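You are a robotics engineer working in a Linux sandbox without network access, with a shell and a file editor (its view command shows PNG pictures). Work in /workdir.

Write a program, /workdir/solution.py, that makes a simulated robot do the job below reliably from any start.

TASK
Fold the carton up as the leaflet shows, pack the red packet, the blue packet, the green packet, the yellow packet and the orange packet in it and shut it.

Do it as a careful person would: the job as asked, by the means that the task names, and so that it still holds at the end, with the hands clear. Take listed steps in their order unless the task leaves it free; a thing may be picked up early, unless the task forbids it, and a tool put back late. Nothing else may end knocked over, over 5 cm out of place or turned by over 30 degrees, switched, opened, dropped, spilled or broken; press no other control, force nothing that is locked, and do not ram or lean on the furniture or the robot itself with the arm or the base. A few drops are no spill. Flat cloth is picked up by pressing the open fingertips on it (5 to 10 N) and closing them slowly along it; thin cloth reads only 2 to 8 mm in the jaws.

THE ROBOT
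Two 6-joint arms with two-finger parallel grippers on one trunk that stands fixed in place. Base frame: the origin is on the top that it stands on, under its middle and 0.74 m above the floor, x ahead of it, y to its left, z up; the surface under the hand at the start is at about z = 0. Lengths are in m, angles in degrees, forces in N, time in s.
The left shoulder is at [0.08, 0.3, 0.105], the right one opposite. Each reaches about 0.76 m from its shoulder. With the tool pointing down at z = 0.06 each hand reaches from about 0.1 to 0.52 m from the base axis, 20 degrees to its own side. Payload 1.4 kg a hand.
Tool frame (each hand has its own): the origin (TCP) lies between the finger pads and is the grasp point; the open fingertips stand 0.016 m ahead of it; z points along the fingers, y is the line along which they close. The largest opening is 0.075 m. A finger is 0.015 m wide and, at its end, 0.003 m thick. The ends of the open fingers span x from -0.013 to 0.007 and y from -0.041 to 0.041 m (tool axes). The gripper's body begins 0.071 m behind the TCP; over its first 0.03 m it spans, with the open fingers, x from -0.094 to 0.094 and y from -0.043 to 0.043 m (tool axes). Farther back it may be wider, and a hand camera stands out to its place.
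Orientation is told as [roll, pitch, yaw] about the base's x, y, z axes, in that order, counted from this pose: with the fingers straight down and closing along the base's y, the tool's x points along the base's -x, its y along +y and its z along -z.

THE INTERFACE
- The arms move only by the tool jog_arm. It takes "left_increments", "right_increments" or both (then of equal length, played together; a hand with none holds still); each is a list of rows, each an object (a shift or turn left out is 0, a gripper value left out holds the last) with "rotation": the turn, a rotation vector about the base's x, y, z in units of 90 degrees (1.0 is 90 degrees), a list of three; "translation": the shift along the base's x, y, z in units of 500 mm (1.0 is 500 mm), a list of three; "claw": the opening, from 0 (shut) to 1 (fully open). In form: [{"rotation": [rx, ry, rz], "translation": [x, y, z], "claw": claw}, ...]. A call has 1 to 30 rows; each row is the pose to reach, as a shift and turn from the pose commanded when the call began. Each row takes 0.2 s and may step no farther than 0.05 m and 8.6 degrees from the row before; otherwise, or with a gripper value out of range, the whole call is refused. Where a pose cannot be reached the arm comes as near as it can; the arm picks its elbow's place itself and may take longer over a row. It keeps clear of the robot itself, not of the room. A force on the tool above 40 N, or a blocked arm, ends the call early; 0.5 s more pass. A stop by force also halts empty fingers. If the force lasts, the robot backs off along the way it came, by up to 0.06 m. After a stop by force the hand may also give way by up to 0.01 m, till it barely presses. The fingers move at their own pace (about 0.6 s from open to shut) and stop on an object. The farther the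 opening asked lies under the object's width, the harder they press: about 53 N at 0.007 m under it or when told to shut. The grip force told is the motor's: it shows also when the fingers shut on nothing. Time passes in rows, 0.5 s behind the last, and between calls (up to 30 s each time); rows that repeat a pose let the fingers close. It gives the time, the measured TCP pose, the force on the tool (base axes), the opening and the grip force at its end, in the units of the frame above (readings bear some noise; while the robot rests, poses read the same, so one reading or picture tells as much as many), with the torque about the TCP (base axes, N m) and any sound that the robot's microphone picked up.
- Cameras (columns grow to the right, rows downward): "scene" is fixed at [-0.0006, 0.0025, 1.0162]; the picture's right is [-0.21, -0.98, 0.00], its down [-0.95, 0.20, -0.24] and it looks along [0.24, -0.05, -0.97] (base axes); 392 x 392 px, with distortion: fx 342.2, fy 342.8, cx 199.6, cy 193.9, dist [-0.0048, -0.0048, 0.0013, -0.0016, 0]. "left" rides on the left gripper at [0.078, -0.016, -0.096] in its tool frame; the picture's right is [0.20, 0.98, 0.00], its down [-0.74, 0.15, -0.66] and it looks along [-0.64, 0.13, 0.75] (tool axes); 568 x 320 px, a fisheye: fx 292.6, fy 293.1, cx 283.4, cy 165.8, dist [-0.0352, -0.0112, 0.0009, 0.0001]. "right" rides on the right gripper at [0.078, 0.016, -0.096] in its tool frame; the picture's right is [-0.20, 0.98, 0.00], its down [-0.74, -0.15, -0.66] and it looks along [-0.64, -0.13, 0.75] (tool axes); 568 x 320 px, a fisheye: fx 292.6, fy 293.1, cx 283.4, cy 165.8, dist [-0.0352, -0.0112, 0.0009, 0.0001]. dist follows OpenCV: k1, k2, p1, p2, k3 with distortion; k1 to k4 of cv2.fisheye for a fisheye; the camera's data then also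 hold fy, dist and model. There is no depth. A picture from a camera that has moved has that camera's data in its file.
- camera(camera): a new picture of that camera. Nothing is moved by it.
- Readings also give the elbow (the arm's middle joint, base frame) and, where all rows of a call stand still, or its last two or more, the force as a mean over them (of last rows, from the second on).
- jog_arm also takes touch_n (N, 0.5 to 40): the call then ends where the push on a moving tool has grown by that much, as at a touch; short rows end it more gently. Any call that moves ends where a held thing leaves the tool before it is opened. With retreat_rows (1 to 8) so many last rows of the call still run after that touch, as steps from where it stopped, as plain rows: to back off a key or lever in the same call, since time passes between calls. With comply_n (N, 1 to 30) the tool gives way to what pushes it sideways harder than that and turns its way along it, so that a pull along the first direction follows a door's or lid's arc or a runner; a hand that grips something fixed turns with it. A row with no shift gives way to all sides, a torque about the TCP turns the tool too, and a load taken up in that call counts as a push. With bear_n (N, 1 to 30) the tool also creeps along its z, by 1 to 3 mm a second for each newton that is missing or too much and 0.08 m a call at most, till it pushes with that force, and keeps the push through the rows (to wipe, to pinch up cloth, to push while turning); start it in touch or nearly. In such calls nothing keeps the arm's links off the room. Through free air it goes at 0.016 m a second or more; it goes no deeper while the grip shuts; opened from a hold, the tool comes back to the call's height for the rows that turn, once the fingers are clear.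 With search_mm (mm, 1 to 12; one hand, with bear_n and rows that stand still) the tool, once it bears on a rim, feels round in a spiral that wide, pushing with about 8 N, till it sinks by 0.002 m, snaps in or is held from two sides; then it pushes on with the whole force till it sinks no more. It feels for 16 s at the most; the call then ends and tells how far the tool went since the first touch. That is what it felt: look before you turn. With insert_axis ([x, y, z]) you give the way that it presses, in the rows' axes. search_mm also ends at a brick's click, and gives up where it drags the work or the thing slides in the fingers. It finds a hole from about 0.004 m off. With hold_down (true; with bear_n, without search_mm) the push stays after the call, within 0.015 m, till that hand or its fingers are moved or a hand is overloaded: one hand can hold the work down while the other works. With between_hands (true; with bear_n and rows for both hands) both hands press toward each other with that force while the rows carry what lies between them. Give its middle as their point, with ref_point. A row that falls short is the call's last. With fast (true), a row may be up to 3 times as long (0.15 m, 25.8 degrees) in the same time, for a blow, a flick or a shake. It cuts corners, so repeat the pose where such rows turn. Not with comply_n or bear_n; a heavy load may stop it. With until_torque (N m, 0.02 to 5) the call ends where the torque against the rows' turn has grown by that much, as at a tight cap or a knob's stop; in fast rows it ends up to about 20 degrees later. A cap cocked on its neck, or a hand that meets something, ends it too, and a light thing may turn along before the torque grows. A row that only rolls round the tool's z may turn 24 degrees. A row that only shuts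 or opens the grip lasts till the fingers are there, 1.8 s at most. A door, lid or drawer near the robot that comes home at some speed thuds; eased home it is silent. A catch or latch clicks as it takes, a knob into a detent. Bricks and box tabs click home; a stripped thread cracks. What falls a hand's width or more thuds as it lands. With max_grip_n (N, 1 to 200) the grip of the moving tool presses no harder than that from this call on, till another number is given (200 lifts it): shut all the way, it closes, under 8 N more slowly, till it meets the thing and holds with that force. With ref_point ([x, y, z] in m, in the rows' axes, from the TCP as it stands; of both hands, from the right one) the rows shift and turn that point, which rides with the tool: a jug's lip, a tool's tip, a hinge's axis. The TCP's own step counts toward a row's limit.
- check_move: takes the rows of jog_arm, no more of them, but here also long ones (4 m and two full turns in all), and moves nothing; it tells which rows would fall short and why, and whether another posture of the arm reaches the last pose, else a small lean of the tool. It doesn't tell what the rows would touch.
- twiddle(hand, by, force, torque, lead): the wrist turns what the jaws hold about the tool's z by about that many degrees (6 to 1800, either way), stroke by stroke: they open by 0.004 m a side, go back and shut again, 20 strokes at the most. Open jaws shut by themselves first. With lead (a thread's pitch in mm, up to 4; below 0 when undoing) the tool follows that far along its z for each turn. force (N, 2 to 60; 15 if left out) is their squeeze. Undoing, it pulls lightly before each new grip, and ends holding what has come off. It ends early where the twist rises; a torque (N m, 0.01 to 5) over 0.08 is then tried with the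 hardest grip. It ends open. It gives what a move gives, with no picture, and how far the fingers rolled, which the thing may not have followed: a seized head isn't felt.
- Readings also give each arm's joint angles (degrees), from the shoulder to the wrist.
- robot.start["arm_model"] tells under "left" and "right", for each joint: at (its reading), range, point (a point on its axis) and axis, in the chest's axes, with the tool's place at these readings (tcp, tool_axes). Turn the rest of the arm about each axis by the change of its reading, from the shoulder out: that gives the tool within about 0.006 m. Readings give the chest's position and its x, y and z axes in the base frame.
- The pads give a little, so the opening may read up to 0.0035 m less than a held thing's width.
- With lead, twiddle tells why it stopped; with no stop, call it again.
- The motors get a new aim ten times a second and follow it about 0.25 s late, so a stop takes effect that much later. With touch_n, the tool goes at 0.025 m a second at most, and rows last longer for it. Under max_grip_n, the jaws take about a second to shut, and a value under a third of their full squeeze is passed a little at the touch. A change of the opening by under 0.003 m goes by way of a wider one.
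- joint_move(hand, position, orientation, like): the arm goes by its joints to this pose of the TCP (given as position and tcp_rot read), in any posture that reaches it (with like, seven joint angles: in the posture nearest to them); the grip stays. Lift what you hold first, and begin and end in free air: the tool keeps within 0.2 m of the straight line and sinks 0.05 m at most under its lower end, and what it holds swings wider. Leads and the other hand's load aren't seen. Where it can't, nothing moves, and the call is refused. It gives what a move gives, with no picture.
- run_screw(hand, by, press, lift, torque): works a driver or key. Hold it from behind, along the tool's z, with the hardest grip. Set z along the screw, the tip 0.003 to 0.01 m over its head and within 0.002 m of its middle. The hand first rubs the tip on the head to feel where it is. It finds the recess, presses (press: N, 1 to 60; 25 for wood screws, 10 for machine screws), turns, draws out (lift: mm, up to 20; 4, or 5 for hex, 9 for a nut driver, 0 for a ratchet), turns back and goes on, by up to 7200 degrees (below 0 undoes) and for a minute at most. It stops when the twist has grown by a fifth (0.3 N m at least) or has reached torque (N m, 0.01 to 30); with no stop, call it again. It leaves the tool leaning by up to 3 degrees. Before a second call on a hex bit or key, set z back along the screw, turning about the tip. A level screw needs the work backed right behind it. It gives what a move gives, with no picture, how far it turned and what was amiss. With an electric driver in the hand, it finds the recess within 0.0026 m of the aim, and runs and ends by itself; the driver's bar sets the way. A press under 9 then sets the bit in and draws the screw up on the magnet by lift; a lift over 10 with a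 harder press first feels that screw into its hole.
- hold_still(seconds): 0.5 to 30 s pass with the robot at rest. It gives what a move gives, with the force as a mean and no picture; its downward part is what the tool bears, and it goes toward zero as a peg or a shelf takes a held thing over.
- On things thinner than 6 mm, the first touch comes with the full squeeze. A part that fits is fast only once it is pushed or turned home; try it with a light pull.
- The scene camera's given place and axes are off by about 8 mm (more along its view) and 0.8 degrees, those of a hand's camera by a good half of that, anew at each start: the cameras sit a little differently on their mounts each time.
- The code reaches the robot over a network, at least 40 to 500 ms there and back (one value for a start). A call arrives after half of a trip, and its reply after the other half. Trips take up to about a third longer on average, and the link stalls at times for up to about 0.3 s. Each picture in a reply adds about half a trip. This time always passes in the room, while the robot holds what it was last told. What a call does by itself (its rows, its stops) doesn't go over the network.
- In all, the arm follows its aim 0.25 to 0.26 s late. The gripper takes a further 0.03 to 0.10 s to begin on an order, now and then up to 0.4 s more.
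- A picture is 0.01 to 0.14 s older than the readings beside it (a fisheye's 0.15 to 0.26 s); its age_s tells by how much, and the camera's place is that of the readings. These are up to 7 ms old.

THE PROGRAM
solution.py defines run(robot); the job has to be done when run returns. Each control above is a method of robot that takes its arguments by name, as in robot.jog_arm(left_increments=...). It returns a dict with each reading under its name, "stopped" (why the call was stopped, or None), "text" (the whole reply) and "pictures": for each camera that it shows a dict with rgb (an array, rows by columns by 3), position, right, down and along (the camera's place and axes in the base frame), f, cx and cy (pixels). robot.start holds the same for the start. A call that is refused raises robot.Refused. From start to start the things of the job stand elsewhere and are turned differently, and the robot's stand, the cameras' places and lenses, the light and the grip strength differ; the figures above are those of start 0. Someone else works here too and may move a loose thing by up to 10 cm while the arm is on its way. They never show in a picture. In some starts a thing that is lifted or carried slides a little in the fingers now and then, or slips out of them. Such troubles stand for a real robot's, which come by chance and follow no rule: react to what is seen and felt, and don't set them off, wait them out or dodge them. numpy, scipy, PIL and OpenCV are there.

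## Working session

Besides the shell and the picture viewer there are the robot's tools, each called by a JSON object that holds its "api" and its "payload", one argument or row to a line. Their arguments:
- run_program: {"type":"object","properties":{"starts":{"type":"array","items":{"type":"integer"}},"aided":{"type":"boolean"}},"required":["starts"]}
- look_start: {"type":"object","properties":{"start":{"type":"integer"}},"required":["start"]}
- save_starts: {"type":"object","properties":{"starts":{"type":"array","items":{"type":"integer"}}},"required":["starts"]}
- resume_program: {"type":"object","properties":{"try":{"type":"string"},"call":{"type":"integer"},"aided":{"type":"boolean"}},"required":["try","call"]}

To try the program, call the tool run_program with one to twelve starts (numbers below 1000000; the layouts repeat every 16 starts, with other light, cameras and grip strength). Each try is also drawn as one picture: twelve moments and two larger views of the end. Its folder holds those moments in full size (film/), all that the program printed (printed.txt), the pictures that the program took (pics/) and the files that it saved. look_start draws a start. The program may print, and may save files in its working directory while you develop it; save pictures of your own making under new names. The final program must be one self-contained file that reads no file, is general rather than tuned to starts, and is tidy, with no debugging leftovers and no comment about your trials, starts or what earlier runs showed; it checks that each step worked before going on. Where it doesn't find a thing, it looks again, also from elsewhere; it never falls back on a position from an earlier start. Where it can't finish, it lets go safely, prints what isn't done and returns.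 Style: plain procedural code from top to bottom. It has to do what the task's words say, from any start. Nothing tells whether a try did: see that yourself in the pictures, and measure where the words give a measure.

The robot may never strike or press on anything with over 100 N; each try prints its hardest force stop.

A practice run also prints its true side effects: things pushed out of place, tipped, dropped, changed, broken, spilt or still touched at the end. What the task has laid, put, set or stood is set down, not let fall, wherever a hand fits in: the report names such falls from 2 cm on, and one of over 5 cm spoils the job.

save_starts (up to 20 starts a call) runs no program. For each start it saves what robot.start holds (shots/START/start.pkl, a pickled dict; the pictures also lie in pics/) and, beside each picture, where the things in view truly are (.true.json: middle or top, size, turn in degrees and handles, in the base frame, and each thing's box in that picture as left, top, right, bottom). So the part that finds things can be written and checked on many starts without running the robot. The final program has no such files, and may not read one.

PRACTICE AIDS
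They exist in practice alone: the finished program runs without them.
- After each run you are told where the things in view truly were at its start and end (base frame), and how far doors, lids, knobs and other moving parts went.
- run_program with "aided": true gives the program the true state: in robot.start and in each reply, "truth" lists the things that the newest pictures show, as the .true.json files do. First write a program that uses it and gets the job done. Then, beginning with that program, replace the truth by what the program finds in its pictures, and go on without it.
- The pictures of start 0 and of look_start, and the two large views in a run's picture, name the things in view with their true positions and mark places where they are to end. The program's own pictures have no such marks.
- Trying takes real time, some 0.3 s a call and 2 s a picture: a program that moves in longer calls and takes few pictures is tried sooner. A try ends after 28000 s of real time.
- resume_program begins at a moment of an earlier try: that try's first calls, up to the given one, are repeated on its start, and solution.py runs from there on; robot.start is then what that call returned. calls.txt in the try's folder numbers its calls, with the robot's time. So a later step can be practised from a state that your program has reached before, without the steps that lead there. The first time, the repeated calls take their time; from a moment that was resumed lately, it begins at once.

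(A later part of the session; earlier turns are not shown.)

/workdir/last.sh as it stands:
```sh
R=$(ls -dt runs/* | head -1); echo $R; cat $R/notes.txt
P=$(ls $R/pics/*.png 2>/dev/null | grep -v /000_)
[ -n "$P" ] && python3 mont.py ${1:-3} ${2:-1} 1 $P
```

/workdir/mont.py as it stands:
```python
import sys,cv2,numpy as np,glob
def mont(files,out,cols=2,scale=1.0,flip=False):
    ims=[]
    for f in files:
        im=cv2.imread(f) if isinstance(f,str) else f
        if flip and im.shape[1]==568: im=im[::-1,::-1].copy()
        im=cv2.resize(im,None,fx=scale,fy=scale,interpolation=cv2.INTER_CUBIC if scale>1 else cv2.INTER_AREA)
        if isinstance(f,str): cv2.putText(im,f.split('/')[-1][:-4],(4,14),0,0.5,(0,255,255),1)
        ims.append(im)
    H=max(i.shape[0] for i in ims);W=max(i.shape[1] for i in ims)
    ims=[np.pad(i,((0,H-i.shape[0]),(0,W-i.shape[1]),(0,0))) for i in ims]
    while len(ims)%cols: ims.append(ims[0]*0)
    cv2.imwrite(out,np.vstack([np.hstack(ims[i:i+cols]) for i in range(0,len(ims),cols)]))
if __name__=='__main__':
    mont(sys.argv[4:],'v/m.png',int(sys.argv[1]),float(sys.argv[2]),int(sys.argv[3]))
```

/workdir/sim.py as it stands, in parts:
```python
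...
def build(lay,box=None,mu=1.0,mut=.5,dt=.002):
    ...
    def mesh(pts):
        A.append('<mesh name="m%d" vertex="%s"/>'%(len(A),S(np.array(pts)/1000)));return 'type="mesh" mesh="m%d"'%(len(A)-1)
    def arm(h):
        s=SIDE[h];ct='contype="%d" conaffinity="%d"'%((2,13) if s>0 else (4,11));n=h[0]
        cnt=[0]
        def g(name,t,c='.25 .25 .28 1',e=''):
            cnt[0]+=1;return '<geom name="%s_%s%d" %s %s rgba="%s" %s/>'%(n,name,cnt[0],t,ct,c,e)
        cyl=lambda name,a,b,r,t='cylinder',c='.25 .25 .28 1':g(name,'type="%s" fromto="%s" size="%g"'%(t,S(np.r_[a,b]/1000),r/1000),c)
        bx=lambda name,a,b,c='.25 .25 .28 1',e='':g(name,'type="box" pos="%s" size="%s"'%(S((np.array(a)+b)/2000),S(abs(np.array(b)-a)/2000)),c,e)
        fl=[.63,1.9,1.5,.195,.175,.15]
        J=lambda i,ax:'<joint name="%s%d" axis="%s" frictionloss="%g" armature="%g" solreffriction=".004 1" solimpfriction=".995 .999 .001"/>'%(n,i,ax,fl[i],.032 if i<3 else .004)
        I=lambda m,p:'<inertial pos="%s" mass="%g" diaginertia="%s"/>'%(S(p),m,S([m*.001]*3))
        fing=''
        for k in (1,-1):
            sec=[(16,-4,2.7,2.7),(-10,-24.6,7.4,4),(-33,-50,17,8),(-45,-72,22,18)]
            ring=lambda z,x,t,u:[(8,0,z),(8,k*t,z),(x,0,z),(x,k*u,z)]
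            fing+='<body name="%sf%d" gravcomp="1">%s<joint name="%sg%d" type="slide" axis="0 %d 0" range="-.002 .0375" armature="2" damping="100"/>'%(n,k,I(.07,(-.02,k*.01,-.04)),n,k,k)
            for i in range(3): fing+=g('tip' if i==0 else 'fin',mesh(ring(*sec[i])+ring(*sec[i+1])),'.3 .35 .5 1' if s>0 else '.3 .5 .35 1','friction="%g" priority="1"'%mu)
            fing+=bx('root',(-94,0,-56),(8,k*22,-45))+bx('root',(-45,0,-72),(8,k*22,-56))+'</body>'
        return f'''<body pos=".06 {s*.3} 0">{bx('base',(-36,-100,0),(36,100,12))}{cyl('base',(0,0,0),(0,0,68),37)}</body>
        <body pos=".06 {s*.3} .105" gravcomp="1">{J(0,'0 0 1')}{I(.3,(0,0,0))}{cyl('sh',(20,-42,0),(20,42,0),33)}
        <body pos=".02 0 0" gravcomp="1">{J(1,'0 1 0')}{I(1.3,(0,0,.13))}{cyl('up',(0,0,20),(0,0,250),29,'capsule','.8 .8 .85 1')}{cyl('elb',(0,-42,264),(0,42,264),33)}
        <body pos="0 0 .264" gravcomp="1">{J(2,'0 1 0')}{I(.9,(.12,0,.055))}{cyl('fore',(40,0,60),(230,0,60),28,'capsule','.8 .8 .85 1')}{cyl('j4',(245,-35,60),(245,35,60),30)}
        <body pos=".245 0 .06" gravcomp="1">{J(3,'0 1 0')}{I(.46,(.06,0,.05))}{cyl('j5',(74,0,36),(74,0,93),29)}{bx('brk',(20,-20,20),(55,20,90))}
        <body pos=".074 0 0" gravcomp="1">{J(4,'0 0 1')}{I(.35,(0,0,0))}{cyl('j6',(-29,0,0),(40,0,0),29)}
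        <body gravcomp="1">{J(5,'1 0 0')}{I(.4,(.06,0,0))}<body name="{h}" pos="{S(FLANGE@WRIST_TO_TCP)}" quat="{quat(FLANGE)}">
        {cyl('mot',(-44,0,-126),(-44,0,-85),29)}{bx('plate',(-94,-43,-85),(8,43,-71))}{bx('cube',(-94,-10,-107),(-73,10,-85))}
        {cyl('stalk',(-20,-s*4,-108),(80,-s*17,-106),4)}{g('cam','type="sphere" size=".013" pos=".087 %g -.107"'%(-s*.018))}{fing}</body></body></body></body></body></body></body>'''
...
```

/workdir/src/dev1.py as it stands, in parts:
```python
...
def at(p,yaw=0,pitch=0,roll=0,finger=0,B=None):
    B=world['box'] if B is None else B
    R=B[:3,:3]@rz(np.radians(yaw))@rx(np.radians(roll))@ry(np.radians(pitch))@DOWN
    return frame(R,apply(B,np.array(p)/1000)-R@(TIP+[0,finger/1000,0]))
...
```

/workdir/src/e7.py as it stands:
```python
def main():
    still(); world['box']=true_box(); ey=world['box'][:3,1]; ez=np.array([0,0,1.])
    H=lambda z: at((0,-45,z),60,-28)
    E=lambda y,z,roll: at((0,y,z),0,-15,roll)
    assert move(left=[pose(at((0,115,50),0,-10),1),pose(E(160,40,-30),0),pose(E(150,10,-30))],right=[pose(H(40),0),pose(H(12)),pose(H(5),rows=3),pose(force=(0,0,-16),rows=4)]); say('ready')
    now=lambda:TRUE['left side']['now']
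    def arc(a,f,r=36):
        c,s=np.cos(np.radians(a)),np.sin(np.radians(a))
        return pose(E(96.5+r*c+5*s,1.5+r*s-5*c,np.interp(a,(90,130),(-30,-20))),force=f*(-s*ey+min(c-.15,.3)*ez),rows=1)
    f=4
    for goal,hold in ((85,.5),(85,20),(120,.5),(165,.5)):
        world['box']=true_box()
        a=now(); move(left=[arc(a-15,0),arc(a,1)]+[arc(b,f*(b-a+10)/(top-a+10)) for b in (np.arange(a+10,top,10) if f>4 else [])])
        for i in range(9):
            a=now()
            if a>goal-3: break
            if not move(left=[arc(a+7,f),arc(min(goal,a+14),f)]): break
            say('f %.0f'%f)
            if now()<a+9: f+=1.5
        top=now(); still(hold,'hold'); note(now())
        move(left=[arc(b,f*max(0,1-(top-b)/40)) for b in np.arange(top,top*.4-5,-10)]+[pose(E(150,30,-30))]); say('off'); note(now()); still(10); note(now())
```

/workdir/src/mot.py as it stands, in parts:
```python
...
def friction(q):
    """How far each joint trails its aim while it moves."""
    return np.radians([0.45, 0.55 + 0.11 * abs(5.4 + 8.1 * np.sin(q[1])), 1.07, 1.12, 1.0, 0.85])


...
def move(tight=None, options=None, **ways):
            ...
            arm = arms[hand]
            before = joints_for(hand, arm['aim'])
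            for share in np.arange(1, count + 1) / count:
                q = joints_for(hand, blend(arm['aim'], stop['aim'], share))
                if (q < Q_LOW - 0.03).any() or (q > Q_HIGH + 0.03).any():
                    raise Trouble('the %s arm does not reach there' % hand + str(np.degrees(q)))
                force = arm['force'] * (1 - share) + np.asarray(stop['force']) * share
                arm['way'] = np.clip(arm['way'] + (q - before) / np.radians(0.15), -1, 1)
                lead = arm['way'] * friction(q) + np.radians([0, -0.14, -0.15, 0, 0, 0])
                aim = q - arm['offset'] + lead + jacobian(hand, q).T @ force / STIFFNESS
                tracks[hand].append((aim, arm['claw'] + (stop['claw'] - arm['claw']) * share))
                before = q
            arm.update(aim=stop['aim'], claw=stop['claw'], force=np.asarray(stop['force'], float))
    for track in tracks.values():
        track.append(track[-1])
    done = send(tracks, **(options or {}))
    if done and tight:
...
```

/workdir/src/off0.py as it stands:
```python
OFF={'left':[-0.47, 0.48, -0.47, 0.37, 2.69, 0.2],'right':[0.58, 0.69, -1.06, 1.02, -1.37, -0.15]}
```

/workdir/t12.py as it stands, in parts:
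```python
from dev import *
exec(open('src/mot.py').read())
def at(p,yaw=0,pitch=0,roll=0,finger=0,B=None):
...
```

View /workdir/v/m.png

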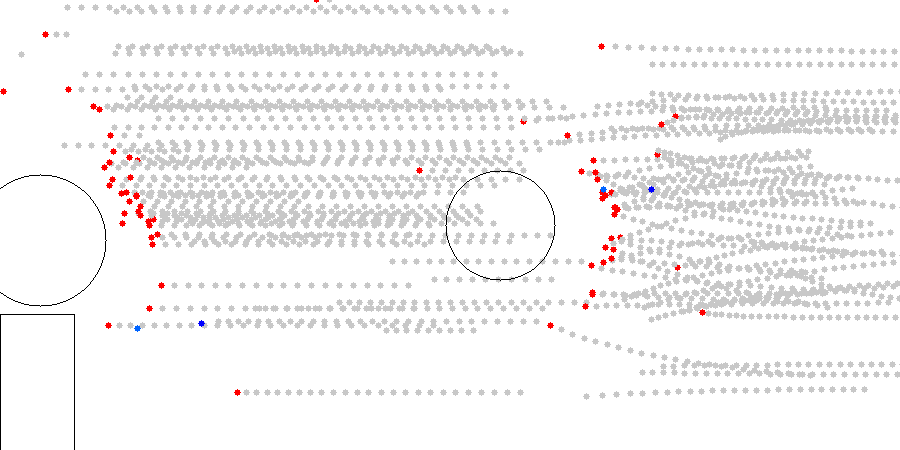

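```bash
cd /workdir && python3 - <<'EOF'
s=open('sim.py').read()
s=s.replace("{bx('base',(-36,-100,0),(36,100,12))}","{g('base',mesh([(x*37,y*w,z) for x in (-1,1) for y in (-1,1) for w,z in ((100,0),(100,20),(37,68))]))}")
open('sim.py','w').write(s)
s=open('src/mot.py').read()
s=s.replace("lead = arm['way'] * friction(q) +","lead = arm['way'] * friction(q) / (1 + (force[:3] @ force[:3]) / 100) +")
open('src/mot.py','w').write(s)
s=open('src/e7.py').read()
s=s.replace("at((0,-45,z),60,-28)","at((0,-45,z),0,-10,25)").replace("(0,0,-16)","(0,0,-20)")
open('src/e7.py','w').write(s)
EOF
cat src/kin.py src/mot.py src/dev1.py src/off0.py src/e7.py > solution.py
```

```text
(no output)
```

{"api": "resume_program", "payload": {
  "try": "019_start0",
  "call": 29,
  "aided": true
}}

```text
start 0: the program crashed; ended at 72 s after 6 calls; force stops 1, the hardest at 40 N; side effects: spares box is still touched; picture: runs/022_start0/film.png
truly, at the start (base frame, m): carton middle [0.17, -0.045, 0.002], turned -119.0 degrees; red packet middle [0.272, 0.208, 0.019], turned 167.0 degrees; carton inside top [0.172, -0.046, 0.003], turned -119.0 degrees; blue packet middle [0.343, 0.248, 0.018], turned 167.0 degrees; green packet middle [0.297, 0.315, 0.019], turned 167.0 degrees; yellow packet middle [0.265, -0.42, 0.018], turned 93.0 degrees; orange packet middle [0.343, -0.375, 0.018], turned 93.0 degrees; left order board middle [0.314, 0.255, 0.005], turned 77.0 degrees; carton lid flap middle [0.391, -0.169, 0.002], turned to 0.0 degrees (shut 90.0, open 0.0); right order board middle [0.304, -0.398, 0.005], turned 3.0 degrees; carton right lid wing middle [0.271, -0.226, 0.002], turned to 0.0 degrees (shut 90.0, open 0.0); carton lid middle [0.322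, -0.13, 0.002], turned to -0.0 degrees (shut 90.0, open 0.0); carton right back ear middle [0.19, -0.192, 0.002], turned to 0.0 degrees (shut 90.0, open 0.0); carton back wall middle [0.248, -0.089, 0.002], turned to -0.0 degrees (shut 90.0, open 0.0); carton left lid wing middle [0.377, -0.036, 0.002], turned to 0.0 degrees (shut 90.0, open 0.0); orange t-shirt middle [0.411, 0.579, 0.035], its own corners (two of the hem, then the upper outer ends) [[0.383, 0.545, 0.006], [0.394, 0.603, 0.005], [0.379, 0.665, 0.005], [0.448, 0.531, 0.005]], the middle of its top edge [0.427, 0.635, 0.026], 20% lying open
truly, at the end (base frame, m): carton middle [0.213, -0.055, 0.002], turned -98.0 degrees; red packet middle [0.272, 0.208, 0.019], turned 167.0 degrees; carton inside top [0.215, -0.055, 0.003], turned -98.0 degrees; blue packet middle [0.343, 0.248, 0.018], turned 167.0 degrees; green packet middle [0.297, 0.315, 0.019], turned 167.0 degrees; yellow packet middle [0.265, -0.42, 0.018], turned 93.0 degrees; orange packet middle [0.343, -0.375, 0.018], turned 93.0 degrees; carton left side middle [0.229, 0.061, 0.011], turned to 24.8 degrees (shut 90.0, open 0.0); carton right side middle [0.197, -0.173, 0.002], turned to 0.1 degrees (shut 90.0, open 0.0); carton left front ear middle [0.138, 0.073, 0.011], turned to 0.1 degrees (shut 90.0, open 0.0); carton front wall middle [0.125, -0.043, 0.002], turned to 0.0 degrees (shut 90.0, open 0.0); carton left back ear middle [0.317, 0.049, 0.011], turned to 0.3 degrees (shut 90.0, open 0.0); carton back wall middle [0.302, -0.067, 0.002], turned to 0.0 degrees (shut 90.0, open 0.0); carton right front ear middle [0.107, -0.161, 0.002], turned to 0.1 degrees (shut 90.0, open 0.0); carton right back ear middle [0.285, -0.185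, 0.002], turned to 0.2 degrees (shut 90.0, open 0.0); carton wall top middle [0.099, -0.04, 0.002], turned to -0.0 degrees (shut 90.0, open 0.0)
truly, parts that move: carton lid flap turns from 90 (shut) to 0 (open) degrees: 0 at the start, 0 to 0 on the way, 0 at the end; carton right lid wing turns from 90 (shut) to 0 (open) degrees: 0 at the start, 0 to 0 on the way, 0 at the end; carton lid turns from 90 (shut) to 0 (open) degrees: -0 at the start, -0 to -0 on the way, -0 at the end; carton right back ear turns from 90 (shut) to 0 (open) degrees: 0 at the start, 0 to 0.2 on the way, 0.2 at the end; carton back wall turns from 90 (shut) to 0 (open) degrees: -0 at the start, -0 to 0.2 on the way, 0 at the end; carton left lid wing turns from 90 (shut) to 0 (open) degrees: 0 at the start, 0 to 0.1 on the way, 0.1 at the end; carton left side turns from 90 (shut) to 0 (open) degrees: 55.4 at the start, 24.8 to 55.4 on the way, 24.8 at the end; carton left back ear turns from 90 (shut) to 0 (open) degrees: 0.3 at the start, 0.3 to 0.3 on the way, 0.3 at the end
Traceback (most recent call last):
  File "solution.py", line 297, in run
    try: main()
         ~~~~^^
  File "solution.py", line 309, in main
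    assert move(left=[pose(at((0,115,50),0,-10),1),pose(E(160,40,-30),0),pose(E(150,10,-30))],right=[pose(H(40),0),pose(H(12)),pose(H(5),rows=3),pose(force=(0,0,-20),rows=4)]); say('ready')
           ~~~~^^^^^^^^^^^^^^^^^^^^^^^^^^^^^^^^^^^^^^^^^^^^^^^^^^^^^^^^^^^^^^^^^^^^^^^^^^^^^^^^^^^^^^^^^^^^^^^^^^^^^^^^^^^^^^^^^^^^^^^^^^^^^^^^^^^^^^^^^^^^^^^^^^^^^^^^^^^^^^^^
AssertionError
```

```bash
cd /workdir && sh last.sh 3 1 2>&1 | cut -d'|' -f1,2
```

```text
runs/022_start0
3 still box [0.213, -0.055, 0.002] -8.0 0 LS=25 | l [  0.3 114.   29.6] e[0.2 0.  0.1] f[0 0 0] w75 
   ! 4 jog_arm stops so far: 1, the hardest at 40 N
   ! 4 jog_arm stopped in row 24 (left hand): the force on the tool passed its limit at 40 N (the readings are from after the stop); the commanded pose is now the measured one
   ! 5 joint_move stops so far: 1, the hardest at 40 N
   ! 6 joint_move stops so far: 1, the hardest at 40 N
```

```bash
cd /workdir; ls; ls runs | tail -30; cat src/kin.py src/mot.py
```

```text
dev.py
kin0.py
last.sh
local.py
mont.py
pics
runs
shots
sim.py
solution.py
src
start0
t1.py
t10.py
t11.py
t12.py
t13.py
t14.py
t15.py
t2.py
t3.py
t4.py
t5.py
t6.py
t7.py
t8.py
t9.py
tr.py
tr2.py
v
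002_start0
003_start0
004_start7
005_start0
005_start12
005_start3
006_start0
007_start0
008_start0
009_start0
010_start0
011_start0
012_start0
013_start0
014_start0
015_start0
016_start0
017_start0
018_start0
019_start0
020_start0
020_start1
021_start0
022_start0
import numpy as np
import cv2
from scipy.spatial.transform import Rotation

HANDS = ('left', 'right')
SIDE = {'left': 1.0, 'right': -1.0}

# ---------------------------------------------------------------- kinematics
DOWN = np.diag([-1.0, 1.0, -1.0])
FLANGE = np.array([[0.0, 0, 1], [0, 1, 0], [-1, 0, 0]])
WRIST_TO_TCP = np.array([0.044, 0.0, 0.1663])
UPPER, FORE, FORE_RISE, WRIST = 0.264, 0.245, 0.06, 0.074
Q_LOW = np.radians([-148, -88, -88, -88, -88, -118])
Q_HIGH = np.radians([148, 118, 85, 88, 88, 118])


def rx(a):
    c, s = np.cos(a), np.sin(a)
    return np.array([[1, 0, 0], [0, c, -s], [0, s, c]])


def ry(a):
    c, s = np.cos(a), np.sin(a)
    return np.array([[c, 0, s], [0, 1, 0], [-s, 0, c]])


def rz(a):
    c, s = np.cos(a), np.sin(a)
    return np.array([[c, -s, 0], [s, c, 0], [0, 0, 1]])


def turn(vector):
    return cv2.Rodrigues(np.asarray(vector, float))[0]


def turn_vector(R):
    return Rotation.from_matrix(R).as_rotvec()


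def frame(R=np.eye(3), p=(0, 0, 0)):
    T = np.eye(4)
    T[:3, :3], T[:3, 3] = R, p
    return T


def inverse(T):
    return frame(T[:3, :3].T, -T[:3, :3].T @ T[:3, 3])


def apply(T, points):
    return np.asarray(points, float) @ T[:3, :3].T + T[:3, 3]


def chain(hand, q):
    """The tool's frame, and a point and the axis of each joint."""
    R = rz(q[0])
    p = np.array([0.06, 0.3 * SIDE[hand], 0.105])
    points, axes = [p], [R[:, 2]]
    for link, rotation, angle, axis in (((0.02, 0, 0), ry, q[1], 1), ((0, 0, UPPER), ry, q[2], 1),
                                        ((FORE, 0, FORE_RISE), ry, q[3], 1), ((WRIST, 0, 0), rz, q[4], 2),
                                        ((0, 0, 0), rx, q[5], 0)):
        p = p + R @ link
        points.append(p)
        axes.append(R[:, axis])
        R = R @ rotation(angle)
    R = R @ FLANGE
    return frame(R, p + R @ WRIST_TO_TCP), np.array(points), np.array(axes)


def forward(hand, q):
    return chain(hand, q)[0]


def joints_for(hand, T):
    """The joint angles of a tool frame; the elbow's lies outside its range where it is too far."""
    R = T[:3, :3]
    w = T[:3, 3] - R @ WRIST_TO_TCP - (0.06, 0.3 * SIDE[hand], 0.105)
    swing = np.arctan2(w[1], w[0])
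    M = rz(-swing) @ R @ FLANGE.T
    pitch = np.arctan2(-M[2, 0], M[0, 0])
    lean = np.arcsin(np.clip(M[1, 0], -1, 1))
    roll = np.arctan2(-M[1, 2], M[1, 1])
    x = np.hypot(w[0], w[1]) - 0.02 - WRIST * np.cos(pitch)
    z = w[2] + WRIST * np.sin(pitch)
    fore = np.hypot(FORE, FORE_RISE)
    bend = np.arccos(np.clip((x * x + z * z - UPPER ** 2 - fore ** 2) / (2 * UPPER * fore), -1, 1))
    shoulder = np.arctan2(x, z) - np.arctan2(fore * np.sin(bend), UPPER + fore * np.cos(bend))
    elbow = bend - np.arctan2(FORE, FORE_RISE) if bend > 0 else -np.pi
    return np.array([swing, shoulder, elbow, pitch - shoulder - elbow, lean, roll])


def joint_room(hand, T):
    """Degrees left to the nearest end of a joint at this tool frame."""
    q = joints_for(hand, T)
    return np.degrees(min((q - Q_LOW).min(), (Q_HIGH - q).min()))


def joints_read(reply, hand):
    a, s = reply[hand + '_joint angles'], SIDE[hand]
    return np.radians([-s * a[0], a[1], a[3] - 90, a[4], s * (a[5] - 90), -s * a[6]])


def tool_read(reply, hand):
    R = Rotation.from_euler('xyz', reply[hand + '_tcp_rot'], degrees=True).as_matrix() @ DOWN
    return frame(R, reply[hand + '_position'])


# ---------------------------------------------------------------- moving the soft arms
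STIFFNESS = np.array([80.0, 80, 80, 10, 10, 10])
TIP = np.array([0.0015, 0.0, 0.016])
OPENING = 0.075
arms = {hand: {} for hand in HANDS}
world = {}


class Trouble(Exception):
    pass


def note(*words):
    pass


def take_reply(reply):
    world['reply'] = reply
    world['heard'] = world.get('heard', '') + str(reply.get('sound', ''))
    for hand in HANDS:
        arms[hand]['read'] = joints_for(hand, tool_read(reply, hand))
    return reply


def tool(hand):
    """Where the tool truly is, by the readings and the calibration."""
    return forward(hand, arms[hand]['read'] + arms[hand]['offset'])


def tip(hand):
    return apply(tool(hand), TIP)


def jacobian(hand, q):
    T, points, axes = chain(hand, q)
    return np.hstack([np.cross(axes, apply(T, TIP) - points), axes]).T


def friction(q):
    """How far each joint trails its aim while it moves."""
    return np.radians([0.45, 0.55 + 0.11 * abs(5.4 + 8.1 * np.sin(q[1])), 1.07, 1.12, 1.0, 0.85])


def blend(A, B, share):
    R = turn(share * turn_vector(B[:3, :3] @ A[:3, :3].T)) @ A[:3, :3]
    return frame(R, apply(A, TIP) * (1 - share) + apply(B, TIP) * share - R @ TIP)


def apart(A, B):
    return np.linalg.norm(A[:3, 3] - B[:3, 3]), np.degrees(np.linalg.norm(turn_vector(A[:3, :3] @ B[:3, :3].T)))


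def take_over(hand):
    """Make the arm's aim known again by sending it to where it stands."""
    arm = arms[hand]
    T = forward(hand, np.clip(arm['read'], Q_LOW + 0.02, Q_HIGH - 0.02))
    angles = Rotation.from_matrix(T[:3, :3] @ DOWN).as_euler('xyz', degrees=True)
    try:
        take_reply(world['robot'].joint_move(hand=hand, position=T[:3, 3].tolist(), orientation=angles.tolist()))
    except world['robot'].Refused as e:
        note('refused', e)
    arm.update(sent=joints_for(hand, T), way=np.zeros(6), aim=tool(hand), force=np.zeros(6))


def send(tracks, **options):
    """Play rows of (joint aims, claw) for one or both hands."""
    rows = {hand: [] for hand in tracks}
    last = {hand: arms[hand]['sent'] for hand in tracks}
    for step in zip(*tracks.values()):
        step = {hand: (np.clip(q, Q_LOW + 0.01, Q_HIGH - 0.01), claw) for hand, (q, claw) in zip(tracks, step)}
        gaps = np.array([apart(forward(hand, last[hand]), forward(hand, step[hand][0])) for hand in tracks])
        parts = int((gaps / (0.045, 8.0)).max()) + 1
        for hand, (q, claw) in step.items():
            rows[hand] += [(last[hand] + (q - last[hand]) * (i + 1) / parts, claw) for i in range(parts)]
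            last[hand] = q
    for first in range(0, len(next(iter(rows.values()))), 30):
        arguments = {}
        for hand in tracks:
            start = forward(hand, arms[hand]['sent'])
            arguments[hand + '_increments'] = []
            for q, claw in rows[hand][first:first + 30]:
                T = forward(hand, q)
                arguments[hand + '_increments'].append({
                    'translation': ((T - start)[:3, 3] / 0.5).tolist(),
                    'rotation': (turn_vector(T[:3, :3] @ start[:3, :3].T) / (np.pi / 2)).tolist(),
                    'claw': float(claw)})
                arms[hand]['sent'] = q
        reply = take_reply(world['robot'].jog_arm(**arguments, **options))
        if reply['stopped'] or 'out of reach' in reply['text']:
            for hand in tracks:
                take_over(hand)
            return False
    return True


def pose(T=None, claw=None, force=None, pace=0.02, rows=1, torque=(0, 0, 0)):
    """One stop on a hand's way: tool frame, claw, the force it bears on with, and the way per row."""
    return dict(aim=T, claw=claw, force=None if force is None else np.r_[force, torque], pace=pace, rows=rows)


def move(tight=None, options=None, **ways):
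    """Lead the hands through their stops; the k-th stops of both hands are reached together."""
    tracks = {hand: [] for hand in ways}
    ways = {hand: way if isinstance(way, list) else [way] for hand, way in ways.items()}
    for k in range(max(map(len, ways.values()))):
        stops, count = {}, 1
        for hand, way in ways.items():
            stop = dict(way[k] if k < len(way) else pose())
            if stop['force'] is None and stop['aim'] is not None:
                stop['force'] = np.zeros(6)
            stops[hand] = stop = {key: arms[hand][key] if value is None else value for key, value in stop.items()}
            far, turned = apart(arms[hand]['aim'], stop['aim'])
            count = max(count, stop['rows'], int(max(far / stop['pace'], turned / 7.0)) + 1)
        for hand, stop in stops.items():
            arm = arms[hand]
            before = joints_for(hand, arm['aim'])
            for share in np.arange(1, count + 1) / count:
                q = joints_for(hand, blend(arm['aim'], stop['aim'], share))
                if (q < Q_LOW - 0.03).any() or (q > Q_HIGH + 0.03).any():
                    raise Trouble('the %s arm does not reach there' % hand + str(np.degrees(q)))
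                force = arm['force'] * (1 - share) + np.asarray(stop['force']) * share
                arm['way'] = np.clip(arm['way'] + (q - before) / np.radians(0.15), -1, 1)
                lead = arm['way'] * friction(q) / (1 + (force[:3] @ force[:3]) / 100) + np.radians([0, -0.14, -0.15, 0, 0, 0])
                aim = q - arm['offset'] + lead + jacobian(hand, q).T @ force / STIFFNESS
                tracks[hand].append((aim, arm['claw'] + (stop['claw'] - arm['claw']) * share))
                before = q
            arm.update(aim=stop['aim'], claw=stop['claw'], force=np.asarray(stop['force'], float))
    for track in tracks.values():
        track.append(track[-1])
    done = send(tracks, **(options or {}))
    if done and tight:
        settle(list(ways), tight)
    return done


def settle(hands, tolerance):
    """Take out what friction has left between the free hands and their aims."""
    for _ in range(3):
        tracks = {}
        for hand in hands:
            arm = arms[hand]
            if not arm['force'].any() and np.linalg.norm(tip(hand) - apply(arm['aim'], TIP)) > tolerance:
                q = joints_for(hand, arm['aim']) - arm['offset']
                miss = np.clip(q - arm['read'], -0.03, 0.03)
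                counts = np.abs(miss) * np.linalg.norm(jacobian(hand, q)[:3], axis=0) > 0.4 * tolerance
                onward = np.sign(miss) * (arm['sent'] - arm['read']) > 0.4 * friction(q)
                aim = np.where(onward, arm['sent'] + miss, q + np.sign(miss) * friction(q) * 0.9)
                arm['way'] = np.where(counts, np.sign(miss), arm['way'])
                tracks[hand] = [(np.where(counts, aim, arm['sent']), arm['claw'])]
        if not tracks or not send(tracks):
            return
```

```bash
cd /workdir; cat src/dev1.py src/off0.py src/e7.py; cat local.py; cat last.sh mont.py; cat src/cam.py
```

```text
import pickle, time
np.set_printoptions(precision=1,suppress=True,linewidth=170)
LOG=[]; TRUE={}; NOTES=open('notes.txt','w')
def note(*w): print(*w,file=NOTES,flush=True)
class Spy:
    def __init__(s,r): s.r=r; s.Refused=r.Refused; s.start=r.start; s.n=0
    def __getattr__(s,name):
        def call(**kw):
            r=getattr(s.r,name)(**kw); s.n+=1
            for t in r.get('truth',[]): TRUE[t['name'].replace('carton ','')]=dict(t,n=s.n)
            for l in r['text'].split('\n'):
                if not l.startswith(('left_','right_','chest','clock','taken')) and 'joints allow' not in l: note('   !',s.n,name,l)
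            return r
        return call
SHORT={'left side':'LS','right side':'RS','left front ear':'LF','right front ear':'RF','left back ear':'LB','right back ear':'RB','front wall':'F','wall top':'T','inner wall':'I','back wall':'B','lid':'L','lid flap':'P','left lid wing':'LW','right lid wing':'RW'}
def true_box():
    c=TRUE['carton'];a=np.radians(c['yaw']+90)
    return frame(rz(a),c['centre'][:2]+[0])
def say(label=''):
    n=world['robot'].n;B=inverse(true_box());r=world['reply'];c=TRUE['carton']
    note(n,label,'box',c['centre'],c['yaw']+90,c['tilt'],' '.join('%s=%.0f'%(SHORT[k],t['now']) for k,t in sorted(TRUE.items()) if k in SHORT and t['n']==n and abs(t['now'])>.5),
      *['| %s %s e%s f%s w%.0f'%(h[0],apply(B,tip(h))*1000,(tip(h)-apply(arms[h]['aim'],TIP))*1000,np.array(r[h+'_ft_force']).round().astype(int),r[h+'_gripper_width']*1000) for h in HANDS])
def snap(*cams):
  for cam in cams:
    r=world['robot'].camera(camera=cam)
    LOG.append((cam,r['pictures'][cam],{h:dict(a) for h,a in arms.items()},r.get('truth'),world['robot'].n))
def at(p,yaw=0,pitch=0,roll=0,finger=0,B=None):
    B=world['box'] if B is None else B
    R=B[:3,:3]@rz(np.radians(yaw))@rx(np.radians(roll))@ry(np.radians(pitch))@DOWN
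    return frame(R,apply(B,np.array(p)/1000)-R@(TIP+[0,finger/1000,0]))
def run(robot):
    world['robot']=Spy(robot); take_reply(robot.start if 'clock' in robot.start else robot.hold_still(seconds=0.5))
    for t in robot.start.get('truth',[]): TRUE[t['name'].replace('carton ','')]=dict(t,n=0)
    for h in HANDS:
        a=arms[h];a.update(offset=np.radians(OFF[h]),sent=a['read'],way=np.zeros(6),force=np.zeros(6),claw=min(1,max(0,world['reply'][h+'_gripper_width']/OPENING)));a['aim']=tool(h)
        if world['reply']['clock']>0: take_over(h)
    world['box']=true_box()
    try: main()
    finally: pickle.dump(LOG,open('log.pkl','wb'))
def still(t=.5,l='still'):
    take_reply(world['robot'].hold_still(seconds=t)); say(l)
def about(T,p,axis,deg):
    B=world['box'];R=turn(B[:3,:3]@np.array(axis,float)*np.radians(deg));c=apply(B,np.array(p)/1000)
    return frame(R,c-R@c)@T
OFF={'left':[-0.47, 0.48, -0.47, 0.37, 2.69, 0.2],'right':[0.58, 0.69, -1.06, 1.02, -1.37, -0.15]}
def main():
    still(); world['box']=true_box(); ey=world['box'][:3,1]; ez=np.array([0,0,1.])
    H=lambda z: at((0,-45,z),0,-10,25)
    E=lambda y,z,roll: at((0,y,z),0,-15,roll)
    assert move(left=[pose(at((0,115,50),0,-10),1),pose(E(160,40,-30),0),pose(E(150,10,-30))],right=[pose(H(40),0),pose(H(12)),pose(H(5),rows=3),pose(force=(0,0,-20),rows=4)]); say('ready')
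    now=lambda:TRUE['left side']['now']
    def arc(a,f,r=36):
        c,s=np.cos(np.radians(a)),np.sin(np.radians(a))
        return pose(E(96.5+r*c+5*s,1.5+r*s-5*c,np.interp(a,(90,130),(-30,-20))),force=f*(-s*ey+min(c-.15,.3)*ez),rows=1)
    f=4
    for goal,hold in ((85,.5),(85,20),(120,.5),(165,.5)):
        world['box']=true_box()
        a=now(); move(left=[arc(a-15,0),arc(a,1)]+[arc(b,f*(b-a+10)/(top-a+10)) for b in (np.arange(a+10,top,10) if f>4 else [])])
        for i in range(9):
            a=now()
            if a>goal-3: break
            if not move(left=[arc(a+7,f),arc(min(goal,a+14),f)]): break
            say('f %.0f'%f)
            if now()<a+9: f+=1.5
        top=now(); still(hold,'hold'); note(now())
        move(left=[arc(b,f*max(0,1-(top-b)/40)) for b in np.arange(top,top*.4-5,-10)]+[pose(E(150,30,-30))]); say('off'); note(now()); still(10); note(now())
"""python3 local.py experiment.py 'dict(robot options)' 'regex of labels to draw' 'views'"""
import sys,re,os,time,sim
from mont import mont
def load(*files):
    G={'__name__':'prog'};os.chdir('/workdir')
    for f in files: exec(compile(open(f'src/{f}.py').read().replace("open('notes.txt','w')","__import__('sys').stdout").replace("pickle.dump(LOG,open('log.pkl','wb'))","0"),f,'exec'),G)
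    return G
if __name__=='__main__':
    G=load('kin','mot','dev1','off0',sys.argv[1]);t=time.time()
    R=sim.Robot(offset=G['OFF'],**eval(sys.argv[2]));say=G['say'];pat=sys.argv[3] if len(sys.argv)>3 else '^$';views=eval(sys.argv[4]) if len(sys.argv)>4 else ((200,35),)
    def say2(label=''):
        say(label)
        if R.touched: print('        ',R.touched);R.touched={}
        if re.search(pat,label): R.shot(label,views)
    G.update(say=say2,snap=lambda *c:0)
    try: G['run'](R)
    finally:
        print('%.0f s in %.0f s'%(R.d.time,time.time()-t))
        if R.film: mont(R.film,'v/m.png',min(len(R.film),4 if len(R.film)>6 else 3))
R=$(ls -dt runs/* | head -1); echo $R; cat $R/notes.txt
P=$(ls $R/pics/*.png 2>/dev/null | grep -v /000_)
[ -n "$P" ] && python3 mont.py ${1:-3} ${2:-1} 1 $P
import sys,cv2,numpy as np,glob
def mont(files,out,cols=2,scale=1.0,flip=False):
    ims=[]
    for f in files:
        im=cv2.imread(f) if isinstance(f,str) else f
        if flip and im.shape[1]==568: im=im[::-1,::-1].copy()
        im=cv2.resize(im,None,fx=scale,fy=scale,interpolation=cv2.INTER_CUBIC if scale>1 else cv2.INTER_AREA)
        if isinstance(f,str): cv2.putText(im,f.split('/')[-1][:-4],(4,14),0,0.5,(0,255,255),1)
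        ims.append(im)
    H=max(i.shape[0] for i in ims);W=max(i.shape[1] for i in ims)
    ims=[np.pad(i,((0,H-i.shape[0]),(0,W-i.shape[1]),(0,0))) for i in ims]
    while len(ims)%cols: ims.append(ims[0]*0)
    cv2.imwrite(out,np.vstack([np.hstack(ims[i:i+cols]) for i in range(0,len(ims),cols)]))
if __name__=='__main__':
    mont(sys.argv[4:],'v/m.png',int(sys.argv[1]),float(sys.argv[2]),int(sys.argv[3]))


# ---------------------------------------------------------------- cameras
def camera_frame(picture):
    R = np.array([picture['right'], picture['down'], picture['along']], float).T
    u, _, vt = np.linalg.svd(R)
    return frame(u @ vt, picture['position'])


def project(picture, points):
    """Pixels of points that are given in the camera's own frame."""
    x, y, z = np.moveaxis(np.asarray(points, float), -1, 0)
    k = picture['dist']
    if picture['model'] == 'fisheye':
        r = np.hypot(x, y) + 1e-12
        t = np.minimum(np.arctan2(r, z), 1.5)
        t2 = t * t
        s = t * (1 + t2 * (k[0] + t2 * (k[1] + t2 * (k[2] + t2 * k[3])))) / r
        u, v = x * s, y * s
    else:
        x, y = x / np.maximum(z, 1e-3), y / np.maximum(z, 1e-3)
        r2 = np.minimum(x * x + y * y, 2.0)
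        s = 1 + r2 * (k[0] + r2 * (k[1] + r2 * k[4]))
        u = x * s + 2 * k[2] * x * y + k[3] * (r2 + 2 * x * x)
        v = y * s + 2 * k[3] * x * y + k[2] * (r2 + 2 * y * y)
    return np.stack([picture['cx'] + picture['f'] * u, picture['cy'] + picture['fy'] * v], -1)


def rays(picture, pixels):
    """Unit rays, in the camera's own frame, through pixels of a hand camera."""
    pixels = np.asarray(pixels, float)
    u = (pixels[..., 0] - picture['cx']) / picture['f']
    v = (pixels[..., 1] - picture['cy']) / picture['fy']
    r, k = np.hypot(u, v) + 1e-12, picture['dist']
    t = r
    for _ in range(6):
        t2 = t * t
        t = r / (1 + t2 * (k[0] + t2 * (k[1] + t2 * (k[2] + t2 * k[3]))))
    return np.stack([u / r * np.sin(t), v / r * np.sin(t), np.cos(t)], -1)


def sample(image, pixels):
    pixels = np.asarray(pixels, np.float32)
    flat = pixels.reshape(-1, 2)
    width = 1024
    flat = np.vstack([flat, np.zeros((-len(flat) % width or width, 2), np.float32)]).reshape(-1, width, 2)
    out = cv2.remap(image, flat, None, cv2.INTER_LINEAR, borderMode=cv2.BORDER_CONSTANT)
    return out.reshape((-1,) + image.shape[2:])[:pixels.size // 2].reshape(pixels.shape[:-1] + image.shape[2:])
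```

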